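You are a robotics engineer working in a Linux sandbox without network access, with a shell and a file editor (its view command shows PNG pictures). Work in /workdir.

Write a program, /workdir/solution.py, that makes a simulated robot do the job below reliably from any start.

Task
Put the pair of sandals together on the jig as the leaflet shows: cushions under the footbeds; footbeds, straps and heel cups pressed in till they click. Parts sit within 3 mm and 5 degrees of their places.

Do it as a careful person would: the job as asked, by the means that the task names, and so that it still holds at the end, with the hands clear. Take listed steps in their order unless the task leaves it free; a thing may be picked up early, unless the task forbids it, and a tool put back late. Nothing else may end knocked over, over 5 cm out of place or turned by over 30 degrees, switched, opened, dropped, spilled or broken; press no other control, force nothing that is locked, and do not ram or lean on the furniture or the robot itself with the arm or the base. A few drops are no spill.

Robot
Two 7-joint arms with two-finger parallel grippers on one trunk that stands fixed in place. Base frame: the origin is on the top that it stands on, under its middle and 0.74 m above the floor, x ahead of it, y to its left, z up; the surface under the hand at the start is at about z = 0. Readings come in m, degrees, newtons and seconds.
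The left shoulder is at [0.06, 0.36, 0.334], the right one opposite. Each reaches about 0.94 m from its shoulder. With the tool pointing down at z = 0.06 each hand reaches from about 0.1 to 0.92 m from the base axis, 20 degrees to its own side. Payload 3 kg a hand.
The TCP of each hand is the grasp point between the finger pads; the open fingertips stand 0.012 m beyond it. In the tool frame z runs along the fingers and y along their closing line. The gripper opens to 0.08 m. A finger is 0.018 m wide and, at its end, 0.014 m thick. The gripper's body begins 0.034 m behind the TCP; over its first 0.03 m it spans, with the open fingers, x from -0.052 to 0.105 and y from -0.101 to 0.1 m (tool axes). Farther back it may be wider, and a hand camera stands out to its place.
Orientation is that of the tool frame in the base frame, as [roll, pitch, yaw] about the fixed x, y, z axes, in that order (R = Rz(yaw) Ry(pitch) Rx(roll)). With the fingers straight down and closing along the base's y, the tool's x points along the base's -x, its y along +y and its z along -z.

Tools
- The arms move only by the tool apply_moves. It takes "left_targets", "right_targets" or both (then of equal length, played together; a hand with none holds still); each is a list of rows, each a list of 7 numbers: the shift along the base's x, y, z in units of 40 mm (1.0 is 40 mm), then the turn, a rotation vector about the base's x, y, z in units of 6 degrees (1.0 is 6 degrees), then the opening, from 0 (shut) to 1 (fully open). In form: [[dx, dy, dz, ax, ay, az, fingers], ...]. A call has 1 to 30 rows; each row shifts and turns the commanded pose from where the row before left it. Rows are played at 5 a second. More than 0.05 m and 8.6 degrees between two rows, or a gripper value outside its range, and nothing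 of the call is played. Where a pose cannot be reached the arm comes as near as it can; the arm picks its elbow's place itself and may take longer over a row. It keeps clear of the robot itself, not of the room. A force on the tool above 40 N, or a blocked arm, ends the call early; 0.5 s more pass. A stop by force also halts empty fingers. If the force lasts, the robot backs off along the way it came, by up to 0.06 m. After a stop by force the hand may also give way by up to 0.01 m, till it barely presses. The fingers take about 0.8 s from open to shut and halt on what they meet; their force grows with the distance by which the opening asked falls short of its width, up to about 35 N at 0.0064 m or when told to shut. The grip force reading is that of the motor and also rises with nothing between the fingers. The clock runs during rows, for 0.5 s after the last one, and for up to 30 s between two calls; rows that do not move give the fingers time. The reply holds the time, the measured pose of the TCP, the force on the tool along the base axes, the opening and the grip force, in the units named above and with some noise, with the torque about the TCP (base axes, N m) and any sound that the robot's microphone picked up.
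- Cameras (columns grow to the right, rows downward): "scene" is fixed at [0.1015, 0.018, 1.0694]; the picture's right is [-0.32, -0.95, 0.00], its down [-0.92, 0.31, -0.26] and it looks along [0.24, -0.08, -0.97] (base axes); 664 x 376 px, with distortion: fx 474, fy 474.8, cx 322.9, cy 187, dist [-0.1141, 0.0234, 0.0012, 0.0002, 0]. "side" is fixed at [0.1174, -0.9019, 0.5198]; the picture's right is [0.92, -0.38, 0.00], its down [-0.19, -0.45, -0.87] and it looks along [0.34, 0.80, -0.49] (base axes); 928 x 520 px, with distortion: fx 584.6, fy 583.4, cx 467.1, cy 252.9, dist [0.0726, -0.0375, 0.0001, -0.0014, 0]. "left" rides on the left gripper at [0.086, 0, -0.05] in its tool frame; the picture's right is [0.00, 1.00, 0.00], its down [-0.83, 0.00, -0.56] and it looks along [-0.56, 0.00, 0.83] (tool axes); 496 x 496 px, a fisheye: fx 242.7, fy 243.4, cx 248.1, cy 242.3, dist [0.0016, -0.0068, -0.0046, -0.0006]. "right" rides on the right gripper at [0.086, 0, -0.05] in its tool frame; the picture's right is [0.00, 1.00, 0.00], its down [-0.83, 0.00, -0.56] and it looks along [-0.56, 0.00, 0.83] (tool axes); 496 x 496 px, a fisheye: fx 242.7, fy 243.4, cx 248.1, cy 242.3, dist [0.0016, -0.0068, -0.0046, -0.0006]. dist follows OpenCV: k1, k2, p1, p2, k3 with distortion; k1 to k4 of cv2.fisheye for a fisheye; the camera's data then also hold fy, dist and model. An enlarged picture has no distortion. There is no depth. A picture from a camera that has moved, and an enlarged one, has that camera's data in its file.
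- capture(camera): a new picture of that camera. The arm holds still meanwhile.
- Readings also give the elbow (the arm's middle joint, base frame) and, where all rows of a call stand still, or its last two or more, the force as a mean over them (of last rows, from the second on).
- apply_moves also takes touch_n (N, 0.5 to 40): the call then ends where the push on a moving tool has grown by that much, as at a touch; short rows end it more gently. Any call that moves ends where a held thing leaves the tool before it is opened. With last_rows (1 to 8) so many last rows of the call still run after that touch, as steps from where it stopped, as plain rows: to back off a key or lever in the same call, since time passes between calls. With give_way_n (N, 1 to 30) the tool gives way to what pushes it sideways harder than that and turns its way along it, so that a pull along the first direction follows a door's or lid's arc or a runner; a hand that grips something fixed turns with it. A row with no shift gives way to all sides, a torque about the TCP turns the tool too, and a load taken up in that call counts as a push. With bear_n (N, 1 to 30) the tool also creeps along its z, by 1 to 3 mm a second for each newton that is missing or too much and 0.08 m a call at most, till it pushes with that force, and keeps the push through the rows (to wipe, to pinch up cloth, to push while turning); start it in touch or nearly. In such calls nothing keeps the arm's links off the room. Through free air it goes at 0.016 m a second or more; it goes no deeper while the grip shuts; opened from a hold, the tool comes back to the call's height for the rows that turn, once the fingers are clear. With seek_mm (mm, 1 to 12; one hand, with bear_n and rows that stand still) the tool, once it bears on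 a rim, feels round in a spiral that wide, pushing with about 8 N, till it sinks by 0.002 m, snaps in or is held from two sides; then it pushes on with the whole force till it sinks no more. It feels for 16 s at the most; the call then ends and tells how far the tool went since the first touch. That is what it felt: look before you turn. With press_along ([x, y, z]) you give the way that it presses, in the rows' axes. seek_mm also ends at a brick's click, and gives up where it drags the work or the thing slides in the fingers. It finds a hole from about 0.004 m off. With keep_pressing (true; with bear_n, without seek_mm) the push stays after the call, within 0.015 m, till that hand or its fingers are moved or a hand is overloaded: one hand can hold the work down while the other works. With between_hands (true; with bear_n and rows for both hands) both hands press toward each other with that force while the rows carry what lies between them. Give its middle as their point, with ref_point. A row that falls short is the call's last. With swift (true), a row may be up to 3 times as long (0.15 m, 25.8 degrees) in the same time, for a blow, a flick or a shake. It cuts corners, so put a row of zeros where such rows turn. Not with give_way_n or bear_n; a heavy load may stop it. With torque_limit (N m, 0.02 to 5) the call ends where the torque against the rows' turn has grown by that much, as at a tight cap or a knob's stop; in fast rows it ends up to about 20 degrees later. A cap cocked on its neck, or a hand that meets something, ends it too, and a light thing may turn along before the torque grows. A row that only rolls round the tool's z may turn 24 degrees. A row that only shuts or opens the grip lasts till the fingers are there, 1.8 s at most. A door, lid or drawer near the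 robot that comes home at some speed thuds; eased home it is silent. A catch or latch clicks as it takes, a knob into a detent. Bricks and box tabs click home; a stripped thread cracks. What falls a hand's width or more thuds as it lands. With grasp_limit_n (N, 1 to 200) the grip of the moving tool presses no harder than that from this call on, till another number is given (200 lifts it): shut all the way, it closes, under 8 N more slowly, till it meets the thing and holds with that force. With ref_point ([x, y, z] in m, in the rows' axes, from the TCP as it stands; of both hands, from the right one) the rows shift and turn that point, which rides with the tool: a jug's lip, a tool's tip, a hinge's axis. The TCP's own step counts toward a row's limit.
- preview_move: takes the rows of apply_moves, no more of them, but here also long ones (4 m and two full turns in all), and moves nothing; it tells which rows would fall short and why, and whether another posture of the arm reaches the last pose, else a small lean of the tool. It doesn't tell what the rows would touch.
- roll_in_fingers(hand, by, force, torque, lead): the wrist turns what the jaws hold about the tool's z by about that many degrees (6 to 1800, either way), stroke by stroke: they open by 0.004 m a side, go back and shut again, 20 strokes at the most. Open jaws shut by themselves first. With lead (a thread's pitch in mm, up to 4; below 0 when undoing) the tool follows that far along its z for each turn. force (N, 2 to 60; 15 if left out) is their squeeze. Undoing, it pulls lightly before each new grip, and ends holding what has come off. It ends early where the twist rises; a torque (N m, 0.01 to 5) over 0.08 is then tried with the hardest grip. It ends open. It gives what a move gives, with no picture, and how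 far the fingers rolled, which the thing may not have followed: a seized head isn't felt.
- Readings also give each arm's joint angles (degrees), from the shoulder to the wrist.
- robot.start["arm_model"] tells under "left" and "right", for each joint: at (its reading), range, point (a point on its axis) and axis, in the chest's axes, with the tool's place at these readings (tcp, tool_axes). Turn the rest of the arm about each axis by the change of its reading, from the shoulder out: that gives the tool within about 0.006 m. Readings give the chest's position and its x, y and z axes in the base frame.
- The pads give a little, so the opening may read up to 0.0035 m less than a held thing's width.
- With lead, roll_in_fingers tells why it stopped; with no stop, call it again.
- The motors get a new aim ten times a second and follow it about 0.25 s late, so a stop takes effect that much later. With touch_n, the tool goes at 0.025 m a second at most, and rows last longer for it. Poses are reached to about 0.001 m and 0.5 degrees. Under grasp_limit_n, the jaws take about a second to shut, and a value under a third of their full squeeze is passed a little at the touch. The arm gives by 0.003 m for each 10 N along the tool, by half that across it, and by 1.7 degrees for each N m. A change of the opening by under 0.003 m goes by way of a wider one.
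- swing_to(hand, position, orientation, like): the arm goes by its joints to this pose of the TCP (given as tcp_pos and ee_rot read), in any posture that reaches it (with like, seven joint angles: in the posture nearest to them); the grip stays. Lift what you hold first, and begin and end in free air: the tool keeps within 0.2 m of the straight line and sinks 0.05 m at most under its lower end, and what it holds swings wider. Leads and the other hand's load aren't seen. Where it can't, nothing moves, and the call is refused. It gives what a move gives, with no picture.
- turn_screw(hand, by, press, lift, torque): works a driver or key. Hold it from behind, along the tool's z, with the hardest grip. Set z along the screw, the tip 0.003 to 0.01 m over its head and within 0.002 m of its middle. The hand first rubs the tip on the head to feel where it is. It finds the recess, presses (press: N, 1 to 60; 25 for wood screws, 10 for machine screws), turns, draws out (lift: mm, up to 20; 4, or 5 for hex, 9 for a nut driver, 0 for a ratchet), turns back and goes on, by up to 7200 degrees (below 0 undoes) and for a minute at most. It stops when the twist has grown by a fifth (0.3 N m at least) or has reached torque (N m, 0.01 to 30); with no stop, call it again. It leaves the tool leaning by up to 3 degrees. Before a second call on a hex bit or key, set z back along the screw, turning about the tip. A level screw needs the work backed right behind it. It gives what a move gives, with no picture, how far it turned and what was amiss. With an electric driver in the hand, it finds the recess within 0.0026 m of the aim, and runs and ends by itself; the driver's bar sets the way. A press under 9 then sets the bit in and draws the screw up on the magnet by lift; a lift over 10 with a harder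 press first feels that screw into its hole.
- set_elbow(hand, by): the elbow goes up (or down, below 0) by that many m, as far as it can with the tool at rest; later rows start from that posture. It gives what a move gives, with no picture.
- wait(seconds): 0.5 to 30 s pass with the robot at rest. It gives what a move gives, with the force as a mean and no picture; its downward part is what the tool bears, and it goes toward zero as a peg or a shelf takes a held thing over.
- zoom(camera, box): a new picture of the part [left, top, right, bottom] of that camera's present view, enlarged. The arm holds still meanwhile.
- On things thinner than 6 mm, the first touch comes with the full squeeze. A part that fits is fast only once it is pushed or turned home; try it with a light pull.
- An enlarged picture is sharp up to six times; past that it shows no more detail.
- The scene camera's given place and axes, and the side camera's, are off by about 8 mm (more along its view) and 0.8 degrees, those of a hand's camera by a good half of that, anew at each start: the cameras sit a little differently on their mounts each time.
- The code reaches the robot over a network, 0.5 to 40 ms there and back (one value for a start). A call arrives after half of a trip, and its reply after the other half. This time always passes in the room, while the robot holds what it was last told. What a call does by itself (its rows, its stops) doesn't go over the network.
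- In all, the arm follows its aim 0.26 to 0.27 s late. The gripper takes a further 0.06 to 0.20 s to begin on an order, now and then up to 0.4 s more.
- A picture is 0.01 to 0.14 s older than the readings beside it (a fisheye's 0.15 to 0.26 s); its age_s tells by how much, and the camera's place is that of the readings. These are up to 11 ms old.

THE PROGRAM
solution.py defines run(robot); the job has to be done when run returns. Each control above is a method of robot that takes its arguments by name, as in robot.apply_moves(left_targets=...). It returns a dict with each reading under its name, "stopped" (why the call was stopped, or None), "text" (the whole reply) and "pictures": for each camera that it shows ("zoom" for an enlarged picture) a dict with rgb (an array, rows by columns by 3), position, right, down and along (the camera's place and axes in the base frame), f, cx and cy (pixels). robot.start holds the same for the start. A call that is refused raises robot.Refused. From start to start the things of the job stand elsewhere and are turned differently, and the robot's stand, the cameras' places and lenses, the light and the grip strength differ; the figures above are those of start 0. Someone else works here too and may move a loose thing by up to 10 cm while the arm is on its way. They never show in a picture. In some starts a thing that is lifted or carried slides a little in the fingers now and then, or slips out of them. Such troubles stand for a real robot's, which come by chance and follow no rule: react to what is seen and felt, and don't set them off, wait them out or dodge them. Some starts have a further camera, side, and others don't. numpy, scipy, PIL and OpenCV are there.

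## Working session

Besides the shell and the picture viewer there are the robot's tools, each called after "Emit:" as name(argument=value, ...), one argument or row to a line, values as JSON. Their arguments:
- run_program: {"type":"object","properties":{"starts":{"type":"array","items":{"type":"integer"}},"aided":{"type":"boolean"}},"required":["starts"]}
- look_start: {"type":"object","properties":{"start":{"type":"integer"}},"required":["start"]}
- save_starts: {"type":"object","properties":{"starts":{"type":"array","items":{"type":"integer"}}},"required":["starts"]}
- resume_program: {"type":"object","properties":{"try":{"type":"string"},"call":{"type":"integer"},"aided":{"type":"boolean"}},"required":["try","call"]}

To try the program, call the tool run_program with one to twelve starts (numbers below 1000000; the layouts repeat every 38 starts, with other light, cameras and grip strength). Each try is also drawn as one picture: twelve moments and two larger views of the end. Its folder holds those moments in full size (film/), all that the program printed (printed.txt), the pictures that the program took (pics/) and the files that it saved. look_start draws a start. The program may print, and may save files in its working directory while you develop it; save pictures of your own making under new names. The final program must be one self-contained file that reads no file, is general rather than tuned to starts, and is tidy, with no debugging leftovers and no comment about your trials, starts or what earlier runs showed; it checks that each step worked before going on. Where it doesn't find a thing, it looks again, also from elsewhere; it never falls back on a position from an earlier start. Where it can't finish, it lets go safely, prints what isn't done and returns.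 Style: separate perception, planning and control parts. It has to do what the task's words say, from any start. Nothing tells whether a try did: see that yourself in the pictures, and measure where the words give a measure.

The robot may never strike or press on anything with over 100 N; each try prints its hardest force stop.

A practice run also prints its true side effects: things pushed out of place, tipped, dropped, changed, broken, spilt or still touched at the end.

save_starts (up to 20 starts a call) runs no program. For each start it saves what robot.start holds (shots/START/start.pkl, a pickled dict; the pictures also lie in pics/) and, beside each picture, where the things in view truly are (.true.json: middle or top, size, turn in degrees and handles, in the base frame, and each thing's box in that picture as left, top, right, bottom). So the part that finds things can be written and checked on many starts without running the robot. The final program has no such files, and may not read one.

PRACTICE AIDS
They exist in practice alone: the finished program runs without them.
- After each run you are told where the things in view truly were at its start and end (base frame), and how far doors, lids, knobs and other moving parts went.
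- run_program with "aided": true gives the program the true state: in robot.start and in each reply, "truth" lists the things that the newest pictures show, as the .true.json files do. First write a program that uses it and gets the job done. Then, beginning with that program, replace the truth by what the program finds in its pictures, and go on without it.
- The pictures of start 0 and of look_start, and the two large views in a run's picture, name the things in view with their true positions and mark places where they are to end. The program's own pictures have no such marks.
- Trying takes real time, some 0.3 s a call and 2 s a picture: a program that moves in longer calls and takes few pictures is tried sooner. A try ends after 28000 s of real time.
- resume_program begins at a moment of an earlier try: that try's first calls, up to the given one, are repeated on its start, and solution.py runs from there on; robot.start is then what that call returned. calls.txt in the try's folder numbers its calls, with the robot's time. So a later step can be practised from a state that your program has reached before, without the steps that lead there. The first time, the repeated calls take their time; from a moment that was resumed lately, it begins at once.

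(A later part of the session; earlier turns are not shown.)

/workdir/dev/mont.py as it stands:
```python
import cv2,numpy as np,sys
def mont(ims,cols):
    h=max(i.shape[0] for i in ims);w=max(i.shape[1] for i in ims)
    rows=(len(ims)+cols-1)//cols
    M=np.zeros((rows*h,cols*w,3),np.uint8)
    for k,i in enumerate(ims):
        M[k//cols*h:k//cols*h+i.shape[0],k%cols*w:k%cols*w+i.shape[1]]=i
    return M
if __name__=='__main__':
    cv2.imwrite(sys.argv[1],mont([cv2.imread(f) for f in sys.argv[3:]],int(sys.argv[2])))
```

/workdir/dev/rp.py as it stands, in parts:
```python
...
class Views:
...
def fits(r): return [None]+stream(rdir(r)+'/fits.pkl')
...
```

```bash
cd /workdir/runs/042_start71; n=$(grep -n "doesn't go into" dev.txt | cut -d: -f1); sed -n "$((n-62)),$((n+3))p" dev.txt | grep -v "touch_n': 8" | cut -c1-190
```

```text
  709.1     apply 11x [  0.2   0.4 -17.2] f0 {'touch_n': 5} [0.253, -0.4358, 0.0855] F [1.0, -1.3, 1.4] op 0.0048 row 4 (right hand): TOUCH  
  709.8     apply 1x [0.2 0.4 7.4] f0  [0.2539, -0.4352, 0.0927] F [1.2, 0.4, -0.4] op 0.0048   
  710.8   #119 measure_load heel cup e0.86 c0.95 s0.53 d [ 0.1  0.2  0.1  0.1 -0.1  0.2] TRUE-err [-0.1  1.2 -1.2] yaw -4.0 tilt 0.2/0 
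  710.8   #120 track left sole e0.84 c0.46 s0.36 d [ 0.1  0.3  0.   0.   0.  -0.1] TRUE-err [-0.2  0.8  0.4] yaw -0.2 tilt 0.0/0 
  716.0     apply 11x [  0.2  -0.4 -17. ] f0 {'touch_n': 5} [0.2527, -0.4349, 0.0856] F [-0.2, 0.5, 0.3] op 0.0048 row 4 (right hand): TOUCH  
  716.9     apply 1x [ 0.5 -0.1  7.3] f0  [0.2533, -0.4347, 0.0923] F [0.0, -0.4, -0.1] op 0.0048   
  717.9   #121 measure_load heel cup e0.82 c0.96 s0.50 d [-0.8 -0.9 -0.4 -0.9  0.6 -0.4] TRUE-err [-0.4  1.  -1.6] yaw -4.5 tilt 1.3/0 
  717.9   #122 track left sole e0.85 c0.45 s0.36 d [-0.1  0.4 -0.  -0.   0.  -0.4] TRUE-err [-0.3  0.2  0.4] yaw 0.4 tilt 0.0/0 
  721.5     apply 11x [ -0.2  -0.1 -16.9] f0 {'touch_n': 5} [0.2536, -0.4346, 0.0858] F [-0.5, 0.5, 1.2] op 0.0048 row 3 (right hand): TOUCH  
  722.2     apply 1x [-0.2  0.6  7.2] f0  [0.2534, -0.4345, 0.0932] F [-0.3, 0.6, 0.2] op 0.0048   
  723.3   #123 measure_load heel cup e0.85 c0.94 s0.54 d [ 0.7  0.5  0.2  0.7 -0.3  0.3] TRUE-err [-0.4  0.8 -1.5] yaw -4.4 tilt 1.0/2 
  723.3   #124 track left sole e0.85 c0.47 s0.36 d [ 0.1  0.1 -0.   0.   0.  -0.2] TRUE-err [-0.3  0.3  0.4] yaw 0.2 tilt 0.0/0 
  725.4     apply 11x [ -0.1   0.1 -16.9] f0 {'touch_n': 5} [0.2536, -0.4328, 0.0853] F [0.5, -0.6, 0.9] op 0.0048 row 3 (right hand): TOUCH  
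  726.1     apply 1x [-0.6 -0.6  7.6] f0  [0.2531, -0.4338, 0.0935] F [-0.2, 0.0, 0.3] op 0.0048   
  727.2   #125 measure_load heel cup e0.85 c0.95 s0.53 d [ 0.1  0.3  0.1  0.1 -0.2  0.4] TRUE-err [ 0.3  1.3 -1.1] yaw -4.2 tilt 0.7/1 
  727.2   #126 track left sole e0.84 c0.48 s0.36 d [ 0.2  0.1  0.  -0.  -0.  -0.1] TRUE-err [-0.1  0.4  0.4] yaw 0.1 tilt 0.0/0 
  730.8     apply 11x [  0.2  -0.5 -17.8] f0 {'touch_n': 5} [0.2524, -0.4332, 0.0856] F [0.3, -1.3, 1.0] op 0.0048 row 3 (right hand): TOUCH  
  731.5     apply 1x [0.9 0.  7.3] f0  [0.253, -0.4322, 0.0937] F [0.2, -0.2, -0.6] op 0.0048   
  732.5   #127 measure_load heel cup e0.86 c0.96 s0.53 d [ 0.  -0.2  0.  -0.   0.   0.1] TRUE-err [ 0.1  0.6 -1.1] yaw -4.0 tilt 0.2/1 
  732.5   #128 track left sole e0.83 c0.43 s0.36 d [ 0.4  0.5  0.   0.  -0.  -0. ] TRUE-err [0.3 0.9 0.5] yaw 0.0 tilt 0.0/0 
  737.0     apply 11x [ -0.    0.1 -17.3] f0 {'touch_n': 5} [0.253, -0.4314, 0.0854] F [0.2, -0.9, 2.0] op 0.0048 row 4 (right hand): TOUCH  
  737.8     apply 1x [ 0.7 -1.1  7.5] f0  [0.2549, -0.4309, 0.0924] F [0.3, -0.5, 0.2] op 0.0048   
  738.8   #129 measure_load heel cup e0.87 c0.94 s0.56 d [ 0.2 -0.   0.  -0.   0.   0.1] TRUE-err [ 0.2  0.8 -1.3] yaw -3.9 tilt 0.2/1 
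  738.8   #130 track left sole e0.81 c0.40 s0.36 d [ 1.   0.7  0.2 -0.  -0.  -0.1] TRUE-err [0.3 0.7 0.6] yaw -0.1 tilt 0.0/0 
  745.7     apply 11x [  0.5  -0.2 -16.9] f0 {'touch_n': 5} [0.2547, -0.4334, 0.0856] F [0.5, -0.2, 1.2] op 0.0048 row 4 (right hand): TOUCH  
  746.4     apply 1x [-0.3  1.9  7.4] f0  [0.2535, -0.4304, 0.093] F [0.1, -0.1, 0.5] op 0.0048   
  747.5   #131 measure_load heel cup e0.88 c0.95 s0.57 d [ 0.1 -0.2 -0.  -0.2  0.1  0.1] TRUE-err [-0.1  1.2 -1.6] yaw -4.0 tilt 0.3/0 
  747.5   #132 track left sole e0.83 c0.46 s0.36 d [ 0.2 -0.  -0.1  0.   0.  -0.1] TRUE-err [0.5 0.7 0.6] yaw -0.1 tilt 0.0/0 
  750.7     apply 11x [ -1.1   1.6 -17.4] f0 {'touch_n': 5} [0.2556, -0.4311, 0.0853] F [-0.2, -0.9, -0.6] op 0.0048 row 4 (right hand): TOUCH  
  751.4     apply 1x [-1.2 -0.3  7.7] f0  [0.2541, -0.4309, 0.0929] F [0.1, -0.1, -0.8] op 0.0048   
  752.5   #133 measure_load heel cup e0.87 c0.95 s0.51 d [-0.3  0.1  0.1  0.1 -0.2  0.3] TRUE-err [ 0.2  0.6 -1.8] yaw -2.7 tilt 0.2/1 
  752.5   #134 track left sole e0.85 c0.44 s0.36 d [-0.   0.1  0.   0.  -0.  -0.1] TRUE-err [-0.5  0.8  0.6] yaw -0.2 tilt 0.0/0 
  754.5     apply 11x [ -0.2   0.  -17.9] f0 {'touch_n': 5} [0.2549, -0.433, 0.0859] F [0.7, 0.0, 0.6] op 0.0048 row 3 (right hand): TOUCH  
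  755.6     apply 3x [ 0.  0. 63.] f0  [0.2544, -0.433, 0.1488] F [-0.4, -0.7, -0.6] op 0.0048   
  755.6 SETBACK in insert : the heel cup doesn't go into its place [-48. -17.   1. 171.  36.  66.  20.]
  755.6 set_down 
  756.6   #135 measure_load heel cup e0.83 c0.96 s0.51 d [-0.   0.2 -0.   0.   0.   0.2] TRUE-err [ 0.4  0.7 -1.1] yaw -3.2 tilt 0.2/1 
  759.4     swing   [0.2669, -0.4468, 0.1881] F [-0.4, -0.8, 0.1] op 0.0048   [-45. -24.  -4. 169.  33.  72.  26.]
```

```bash
cd /workdir/runs/042_start65; n=$(grep -n "SETBACK.*met something" dev.txt | cut -d: -f1); sed -n "$((n-14)),$((n+16))p" dev.txt | cut -c1-190
```

```text
  625.7   #106 track right sole e0.80 c0.58 s0.54 d [-0.1  0.  -0.   0.   0.  -0.1] TRUE-err [-0.8  0.1  0.3] yaw -0.4 tilt 0.1/0 
  626.7     apply 1x [-0.3 -0.1 -1.5] f0 {'touch_n': 8} [0.3035, -0.0447, 0.0766] F [-0.2, -0.1, -0.5] op 0.0525   
  629.4     apply 11x [ -0.3  -0.2 -18. ] f0 {'touch_n': 5} [0.3035, -0.0451, 0.0632] F [-0.4, -0.4, 0.5] op 0.0525 row 11 (right hand): TOUCH ['heard: snap'] 
  630.3     apply 1x [0. 0. 0.] f68  [0.3035, -0.0452, 0.0632] F [0.4, -0.2, 0.2] op 0.0676   
  631.5     apply 3x [ 0.   0.  71.8] f68  [0.3028, -0.0452, 0.1368] F [-0.1, -0.9, 1.0] op 0.0676   
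  631.5 step ======== heel cup -1 real 860 cpu 67
  631.5 pick right heel cup at [0.35 0.38 0.03] lean 0 hold [-6  0 29] w52 tilt 0 cost 2.4 lift 0.053
  635.6     swing   [0.3615, 0.3798, 0.0897] F [-0.2, 0.4, -0.4] op 0.0676   [66. 70.  4. 42. -4. 68. 50.]
  636.9     apply 1x [0. 0. 0.] f66  [0.3616, 0.3798, 0.0896] F [-0.1, -0.5, -0.2] op 0.0657   
  637.9   #107 track heel cup e0.75 c0.98 s1.00 d [-0.8  0.4 -0.5  0.   0.  -0.1] TRUE-err [-1.  -0.2 -0.8] yaw 0.3 tilt 0.0/0 
  640.0     apply 7x [ -0.5   0.8 -33.2] f66 {'touch_n': 6} [0.3612, 0.381, 0.0571] F [-0.3, -0.2, 0.1] op 0.0657   
  641.1   #108 track heel cup e0.77 c0.99 s1.00 d [ 0.2  0.2 -0.1  0.   0.   0. ] TRUE-err [-0.8 -0.  -0.9] yaw 0.3 tilt 0.0/0 
  642.5     apply 5x [  0.   -0.1 -20.9] f66 {'touch_n': 6} [0.3617, 0.3815, 0.0481] F [-0.4, 0.3, -0.6] op 0.0657 row 4 (right hand): TOUCH  
  643.5     apply 2x [ 0.   0.  41.5] f66  [0.3623, 0.3793, 0.0882] F [0.3, 0.5, -0.1] op 0.0657   
  643.5 SETBACK in pick : the hand met something on its way down [66. 69.  4. 44. -4. 67. 50.]
  643.5 pick right heel cup at [0.35 0.38 0.03] lean 0 hold [-6  0 29] w52 tilt 0 cost 6.1 lift 0.053
  649.3     swing   [0.361, 0.3806, 0.0891] F [0.2, 0.4, 0.1] op 0.0657   [  66.   70.    4.   42.   -4.   68. -130.]
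  650.4   #109 track heel cup e0.01 c0.00 s1.00 d [ 2.3 -1.9 -0.1  0.   0.  -1.1] TRUE-err [-1.6 74.4 -1. ] yaw -18.7 tilt 0.0/0 
  650.4 SETBACK in pick : the heel cup isn't where it was [  66.   70.    4.   42.   -4.   68. -130.]
  650.4 search_near [0.35 0.38 0.  ] ['heel cup']
  651.5     apply 1x [0. 0. 0.] f80  [0.361, 0.3807, 0.0894] F [0.4, 0.1, -0.1] op 0.0795   
  653.0     swing   [0.4193, 0.3169, 0.222] F [0.1, 0.5, -0.8] op 0.0795   [  58.   48.    6.   62.   -5.   70. -161.]
  654.0 study heel cup [0.35 0.3  0.01] 1.36
  663.0     swing   [0.3182, 0.3582, 0.1598] F [0.0, 0.8, 1.0] op 0.0795   [66. 51.  6. 67. -6. 63. 28.]
  666.2     swing   [0.4143, 0.318, 0.1587] F [-0.6, 0.3, -0.7] op 0.0795   [ 59.  51.   5.  66.  -4.  63. -26.]
  671.3     swing   [0.3174, 0.2358, 0.1594] F [0.3, -0.4, -0.4] op 0.0795   [ 72.  29.  -6. 104.   4.  46. 109.]
  672.3   #110 study*21 heel cup e0.74 c0.98 s1.00 d [-0.4 -0.6  0.3 -0.   0.   2.2] TRUE-err [-0.8 -0.5 -0.5] yaw 0.0 tilt 0.0/0 
  672.3 pick right heel cup at [0.36 0.3  0.03] lean 0 hold [-6  0 29] w52 tilt 0 cost 1.7 lift 0.053
  686.4     swing   [0.3634, 0.307, 0.0897] F [0.7, 0.8, -0.2] op 0.0795   [61. 50.  6. 79. -6. 51. 31.]
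  687.4     apply 1x [0. 0. 0.] f66  [0.3633, 0.3068, 0.0894] F [0.8, 0.4, -0.5] op 0.0658   
  688.4   #111 track heel cup e0.78 c0.99 s1.00 d [-0.   0.3 -0.2 -0.  -0.   0. ] TRUE-err [-0.8 -0.2 -0.7] yaw 0.1 tilt 0.0/0 
```

```bash
cd /workdir/dev; python - <<'E'
from rp import *
r='042_start65'; F=fits(r); V=Views(r); n=F[107]['views'][0]
ims=[V[i].rgb[...,::-1] for i in (n+1,n+2,n+4)]
cv2.imwrite('/workdir/pics/m1.png',np.hstack([cv2.resize(i,None,fx=520/i.shape[0],fy=520/i.shape[0]) for i in ims]))
E
```

```text
(no output)
```

View /workdir/pics/m1.png

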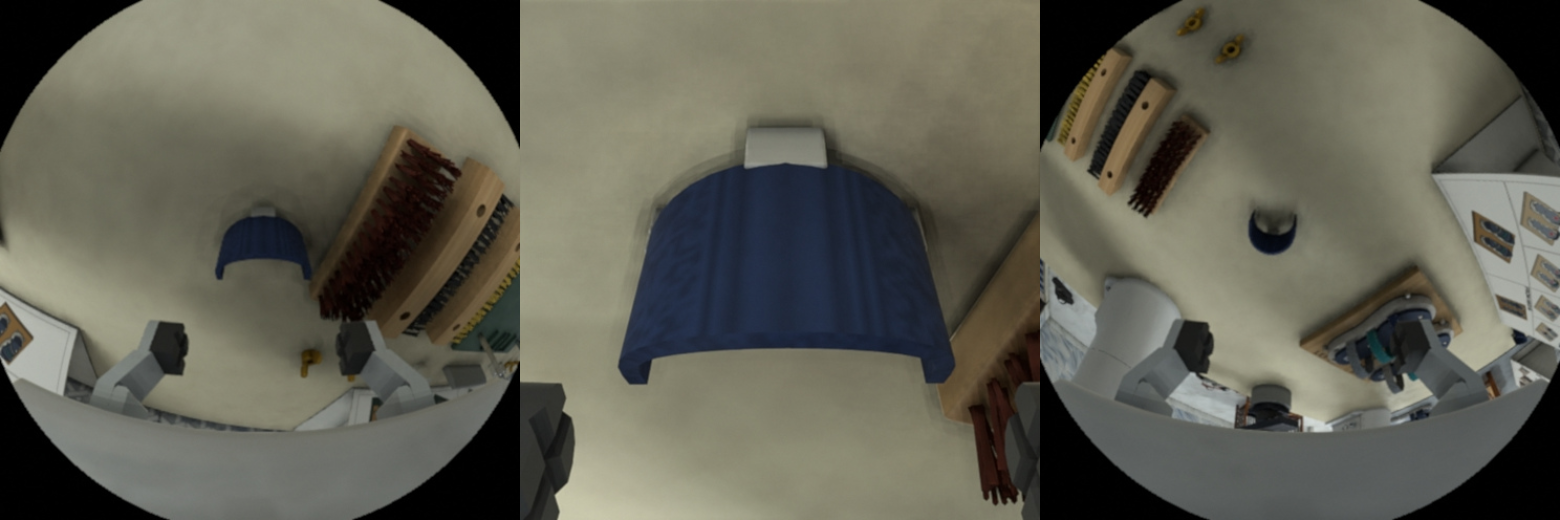

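```bash
cd /workdir/dev; cat src/26_stereo.py smap.py; python smap.py 042_start65
```

```text
def relief(views):
    """Points on all that stands up from the table, from pictures taken a few centimetres apart.

    The pictures are laid on level planes, one height after the other; a point lies where they agree best.
    """
    lens, fine = views[0].pose[:3, 3], 8
    xs, ys = np.arange(-0.16, 1.3, 0.016), lens[1] + np.arange(-0.32, 0.32, 0.016)
    ground = lattice(xs, ys, [0]).reshape(len(xs), len(ys), 3)
    heights = lens[2] - 1 / np.linspace(1 / (lens[2] + 0.02), 1 / (lens[2] - 0.32), 150)

    def refined(grid):
        return cv2.resize(np.float32(grid), None, fx=fine, fy=fine)

    images = [blurred(view.colours[..., 2], 0.6) for view in views]
    images = [image - blurred(image, 2.5) for image in images]
    costs = []
    for height in heights:
        plane = lens + (ground - lens) * (1 - height / lens[2])
        first, *rest = [cv2.remap(image, refined(view.project(plane)), None, cv2.INTER_LINEAR)
                        for view, image in zip(views, images)]
        costs.append(blurred(sum(np.abs(first - other) for other in rest), 2)[::2, ::2] / len(rest))
    costs, ground = np.array(costs) + 0.003, refined(ground)[::2, ::2]
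    height, least = np.float32(heights)[costs.argmin(0)], costs.min(0)
    texture = np.abs(sample(images[0], views[0].project(ground)))
    sure = (least < 0.45 * np.median(costs[::5], axis=0)) & (least < 0.7 * costs[heights < 0.008].min(0))
    sure &= (texture > 0.8 * blurred(texture, 1.5)) & (np.abs(height - cv2.medianBlur(height, 5)) < 0.006)
    points = lens + (ground[sure] - lens) * (1 - height[sure, None] / lens[2])
    points = points[np.all([view.shows(points, 4 * MM) for view in views], axis=0)]
    return points[cKDTree(points).query_ball_point(points, 0.014, return_length=True) > 7]


def standing(points):
    """Drops specks that hang in the air."""
    if not len(points):
        return points
    cells = ((points - points.min(0)) / 0.015).astype(int)
    filled = np.zeros(cells.max(0) + 1, bool)
    filled[tuple(cells.T)] = True
    lumps = label(filled, np.ones((3, 3, 3)))[0][tuple(cells.T)]
    sizes = np.bincount(lumps)
    return points[((sizes > 250) | (np.bincount(lumps, points[:, 2] < 0.07) > sizes / 3))[lumps]]


def back_wall(points):
    """The wall behind the table, in its whole width and height: where the farthest tall things are, or else close by."""
    tall = points[(points[:, 2] > 0.1) & (points[:, 0] > 0.5), 0]
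    x = max(0.68, np.percentile(tall, 85) - 0.01) if len(tall) > 100 else 0.68
    return lattice(x + np.arange(0, 0.1, 0.004), np.arange(-1.15, 1.15, 0.004), [2.0])


def bare_table(view, obstacles):
    """Points at which a picture shows the table itself."""
    ground = lattice(np.arange(0.1, 0.66, 0.005), view.pose[1, 3] + np.arange(-0.2, 0.2, 0.005), [0])
    likeness = view.likeness(TABLE) * ~view.cover(obstacles, 15)
    return ground[view.shows(ground) & (sample(likeness, view.project(ground)) > 0.4)]


from rp import *
import sys
def smap(r,tag='end',K=500):
    ch,sc=scene(r,tag); im=np.full((int(1.2*K),int(2.2*K),3),255,np.uint8)
    def px(p): return np.c_[(1.1-p[:,1])*K,(1.0-p[:,0])*K].astype(int)
    for u in px(sc.bare[::2]): cv2.circle(im,tuple(map(int,u)),1,(235,235,235),-1)
    P=sc.obstacles[np.argsort(sc.obstacles[:,2])]; C=cv2.applyColorMap((np.clip(P[:,2]/.33,0,1)*255).astype(np.uint8)[:,None],cv2.COLORMAP_JET)[:,0]
    for u,c,p in zip(px(P),C,P): cv2.circle(im,tuple(map(int,u)),1,(0,0,0) if p[2]>1 else tuple(map(int,c)),-1)
    for t in sc.things:
        for u in px(t.sparse_skin): cv2.circle(im,tuple(map(int,u)),1,(200,0,200),-1)
    for x in np.arange(0,1.01,.1): cv2.line(im,(0,int((1-x)*K)),(15,int((1-x)*K)),0); cv2.putText(im,f'{x:.1f}',(16,int((1-x)*K)+4),0,.35,0)
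    for y in np.arange(-1,1.01,.2): cv2.putText(im,f'|{y:.1f}',(int((1.1-y)*K),im.shape[0]-4),0,.35,0)
    cv2.putText(im,str(r),(60,20),0,.6,0); return im
if __name__=='__main__':
    ims=[smap(r,K=450) for r in sys.argv[1:]]; ims+=[ims[0]*0]*(len(ims)%2)
    cv2.imwrite('/workdir/pics/m1.png',np.vstack([np.hstack(ims[i:i+2]) for i in range(0,len(ims),2)]))
```

```bash
cd /workdir/dev; wc -l src/*; cat build.sh; cat src/80_job.py
```

```text
   151 src/00_base.py
   418 src/10_parts.py
   115 src/20_view.py
    84 src/22_fit.py
   132 src/24_search.py
    59 src/26_stereo.py
   243 src/40_kin.py
   321 src/45_plan.py
   224 src/60_control.py
   254 src/70_scout.py
   248 src/80_job.py
  2249 total
#!/bin/bash
cd /workdir/dev; cat src/*.py > ../solution.py; if [ "$1" != final ]; then cat hooks.py $1 >> ../solution.py; fi; python -m pyflakes ../solution.py 2>/dev/null | head; python -m py_compile ../solution.py; wc -l ../solution.py
class Impasse(Setback):
    """Nothing is left to try."""


class Job:
    """Goes through the leaflet's steps, checking each and trying again where one goes wrong."""
    TRIES = 14
    PECKS = ((0, 0), (0.7, 0), (-0.7, 0), (0, 0.7), (0, -0.7), (1.5, 0), (-1.5, 0), (2.3, 0), (-2.3, 0))
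    PRESSES = (12, 12, 14, 18, 22)

    def __init__(self, robot):
        self.scene = Scene()
        self.mover = Mover(robot, self.scene)
        self.scout = Scout(self.mover, self.scene)
        self.done, self.doubts, self.tried, self.relayed, self.clicks = [], [], [], [], 0

    def work(self):
        self.mover.take_turn(HANDS[1])
        self.mover.park()
        self.scout.get_bearings()
        for kind, side in STEPS:
            self.step(kind, side)
            self.done.append((kind, side))

    @property
    def new_clicks(self):
        return self.mover.body.latched - self.clicks

    def step(self, kind, side):
        base = self.scene.base_for(kind, side)
        for_later = sorted(self.scene.loose(kind), key=lambda part: side * part.middle[1])[1:]
        for _ in range(self.TRIES):
            try:
                if self.mover.load:
                    self.set_down()
                self.scout.find_lost()
                if self.mount(kind, base, for_later):
                    self.clicks += kind.clicks
                    return self.make_fast(base)
            except Impasse:
                raise
            except Setback as setback:
                print(f"Trying again: {setback}.")
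        raise Impasse(f"the {kind.name} couldn't be put in")

    def make_fast(self, base):
        """Presses the parts on a base home again, one by one, while one of them has been heard to come loose."""
        riders = [part for kind in KINDS[::-1] for part in self.scene.all_of(kind) if part.base is base and kind.clicks]
        for hand, part in product(HANDS, riders):
            if self.new_clicks < 0 and (stop := self.mover.planner().pressing(hand, part)):
                with suppress(Setback):
                    self.press(hand, stop)
        if self.new_clicks < 0:
            self.doubts.append(f"a part on the {base.kind.name} came loose and didn't click in again")
        self.clicks += self.new_clicks

    def press(self, hand, stop):
        self.mover.take_turn(hand)
        self.mover.go(stop.postures, stop.costs)
        arm = self.mover.arm
        arm.grip(stop.opening)
        arm.settle(raised(stop.tool, stop.lift), MM)
        with self.mover.descent():
            arm.sink(raised(stop.tool, 3 * MM))
            arm.bear_down(self.PRESSES[0], stop.tool)

    def mount(self, kind, base, for_later):
        """Brings a part into its seat, or else a step nearer to that; tells whether it sits."""
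        if self.scene.lacking(kind):
            self.scout.survey([kind])
        seat = seat_on(base, kind)
        for part in self.scene.loose(kind):
            if is_at(part, seat):
                part.base = base
                return True
        for part in sorted(self.scene.loose(kind), key=lambda part: len(history(part, self.tried)) + 2.5 * (part in for_later)):
            planner = self.mover.planner(part)
            transfer = planner.to_seat(part, seat, self.tried)
            if transfer and (transfer.hold.cost < UNSURE or part in self.relayed):
                self.pick(transfer)
                self.insert(base, transfer.goal)
                return True
            if transfer := planner.relay(part, self.tried) or planner.clearance(part, self.tried):
                self.pick(transfer)
                self.set_down(carry(transfer.goal, transfer.part.kind.shape.middle) * (1, 1, 0))
                self.relayed.append(self.tried.pop().part)
                return False
        raise Impasse(f"no {kind.name} was found that a hand can take")

    def pick(self, transfer):
        mover, part, hold = self.mover, transfer.part, transfer.hold
        grasp = inverse(part.pose) @ transfer.pick.tool
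        self.tried.append(transfer)
        mover.take_turn(transfer.hand)
        arm = mover.arm
        mover.go(transfer.pick.postures, transfer.pick.costs)
        arm.grip(transfer.pick.opening)
        self.look_at(part, 5 * MM)
        self.scout.glance(arm.view(), part.middle)
        room = mover.planner(part).room(part.pose @ grasp, part, hold, leeway=0.7 * MM)
        if room is None:
            raise Setback("there is no room for the hand")
        arm.grip(room[0])
        arm.settle(raised(part.pose @ grasp, transfer.pick.lift), 1.5 * MM)
        with mover.descent():
            arm.sink(raised(part.pose @ grasp, 20 * MM))
            self.look_at(part, 3 * MM)
            arm.sink(part.pose @ grasp)
            arm.settle(part.pose @ grasp, 0.7 * MM)
            arm.grip(0)
            if not -4.5 * MM < arm.opening - hold.width * MM < 6 * MM:
                arm.grip(room[0])
                self.scene.lose(part)
                raise Setback(f"the {part.kind.name} isn't between the fingers as it should be")
            in_hand = in_fingers(part.pose @ grasp, part, hold)
            in_hand[[0, 2], 3] = (inverse(arm.tool) @ part.pose)[[0, 2], 3]
            mover.load, mover.body.let_slip = Load(part, hold, in_hand), False
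        self.look_at_load()

    def look_at(self, part, reach):
        if not self.scout.track(part, reach=reach):
            self.scene.lose(part)
            raise Setback(f"the {part.kind.name} isn't where it was")

    def look_at_load(self):
        if not self.scout.measure_load():
            raise Setback(f"the {self.mover.load.part.kind.name} can't be made out in the fingers")

    def insert(self, base, goal):
        """Carries the held part to its seat on a base and puts it in, again if it pops loose as the fingers open."""
        mover, arm, part = self.mover, self.mover.arm, self.mover.load.part
        berth = mover.planner(part).seating(arm.hand, mover.load, goal)
        if berth is None:
            raise Setback(f"the {part.kind.name} can't be put in as it sits in the fingers")
        stop, on_base = berth.stop, inverse(base.pose) @ berth.pose
        mover.go(stop.postures, stop.costs)
        self.look_at_load()
        self.scout.track(base, play(2, 2, 0.5, 0, 0, 1.5), 3 * MM)
        arm.settle(raised(base.pose @ on_base, stop.lift) @ inverse(mover.load.pose), 2 * MM)
        with mover.descent():
            self.feel_in(base, on_base)
            latched = mover.body.latched
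            for _ in range(3):
                arm.grip(stop.opening)
                if mover.body.latched >= latched:
                    break
                arm.grip(0)
                arm.bear_down(self.PRESSES[0], arm.tool)
                if mover.body.latched < latched:
                    self.feel_in(base, on_base)
            self.let_go(stop.opening)
            part.pose = raised(base.pose @ on_base, -part.kind.drop * MM)
            views = [] if part.kind.clicks else [arm.view(part)]
        if views and not self.scout.sits(part, [arm.view(part), *views]):
            raise Setback(f"the {part.kind.name} doesn't sit right")
        part.base = base

    def feel_in(self, base, on_base):
        """Lowers the held part into its seat, a little to another side each time that it meets the rim instead."""
        mover, arm, kind = self.mover, self.mover.arm, self.mover.load.part.kind
        rim, bottomed = (kind.lead - kind.drop) * MM, 0

        def tool_at(height):
            return raised(base.pose @ on_base, height) @ inverse(mover.load.pose)

        for ahead, aside in self.PECKS:
            arm.sink(tool_at(rim + 5 * MM))
            self.look_at_load()
            self.scout.track(base, play(0.7, 0.7, 0.3, 0, 0, 0.4), 1.5 * MM)
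            offset = frame(MM * (aside * arm.tool[:3, 1] + ahead * np.cross(Z, arm.tool[:3, 1])))
            arm.settle(offset @ tool_at(rim + 2 * MM), 0.55 * MM)
            latched = mover.body.latched
            arm.plunge(offset @ tool_at(rim - 2 * MM), rim + 2 * MM, 5)
            height = arm.tool[2, 3] - tool_at(0)[2, 3]
            tips = carry(arm.tool, finger_skin(arm.opening))[:, 2].min() - base.pose[2, 3] - SOLE_TOP * MM
            if kind.drop and tips < 0.7 * MM:
                arm.move(raised(arm.tool, 1.4 * MM - tips))
                return
            if not kind.clicks and height < (-MM if kind.drop else 2 * MM):
                return
            if kind.clicks and height < 2.5 * MM:
                bottomed += 1
                for force in self.PRESSES:
                    if mover.body.latched <= latched:
                        arm.bear_down(force, tool_at(0))
            if mover.body.latched > latched:
                return
            mover.check_load()
            if bottomed == 2:
                break
        raise Setback(f"the {kind.name} doesn't go into its place")

    def let_go(self, opening):
        self.mover.load = None
        self.mover.arm.grip(opening)

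    def set_down(self, *spots):
        """Lays the held part on a free place of the table, at one of the given spots if that can be."""
        mover, arm = self.mover, self.mover.arm
        seen = self.scout.measure_load()
        part, hold, in_hand = mover.load
        planner = mover.planner(part)
        kind, side = STEPS[len(self.done)]
        seat = seat_on(self.scene.base_for(kind, side), kind) if part.kind is kind else None
        spots = [*spots, *planner.free_spots]
        berth = planner.berth(arm.hand, part.kind, hold, in_hand, spots, arm.posture[None], seat)
        if berth is None:
            return self.lower_here()
        mover.go(berth.stop.postures, berth.stop.costs)
        seen &= self.scout.measure_load()
        with mover.descent():
            if seen and is_at(part, arm.tool @ in_hand):
                arm.sink(raised(berth.stop.tool, 12 * MM))
            arm.move(raised(berth.stop.tool, -2 * MM), 3 * MM, touch_n=4)
            self.let_go(berth.stop.opening)
            part.pose = berth.rest
        return self.look_at(part, 7 * MM)

    def lower_here(self):
        """Lowers the held part straight down till it touches something, and lets go."""
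        arm, part = self.mover.arm, self.mover.load.part
        with self.mover.descent():
            arm.move(raised(arm.tool, -arm.tool[2, 3]), 5 * MM, touch_n=3)
            part.pose = arm.tool @ self.mover.load.pose
            self.scene.lose(part)
            self.let_go(arm.opening + 12 * MM)

    def wind_up(self):
        """Lets go of what is still held, takes the hand clear and tells what isn't done."""
        for way_out in (self.set_down, self.lower_here):
            if self.mover.load:
                with suppress(Setback):
                    way_out()
        with suppress(Setback):
            self.mover.park()
        names = {side: name for name, side in SIDES.items()}
        open_points = [f"the {names[side]} sandal lacks its {kind.name.removeprefix(names[side] + ' ')}"
                       for kind, side in STEPS[len(self.done):]] + self.doubts
        print(f"Not done: {'; '.join(open_points)}." if open_points else "Both sandals are together.")


def run(robot):
    job = Job(robot)
    try:
        job.work()
    except Setback as setback:
        print(f"Giving up: {setback}.")
    job.wind_up()
```

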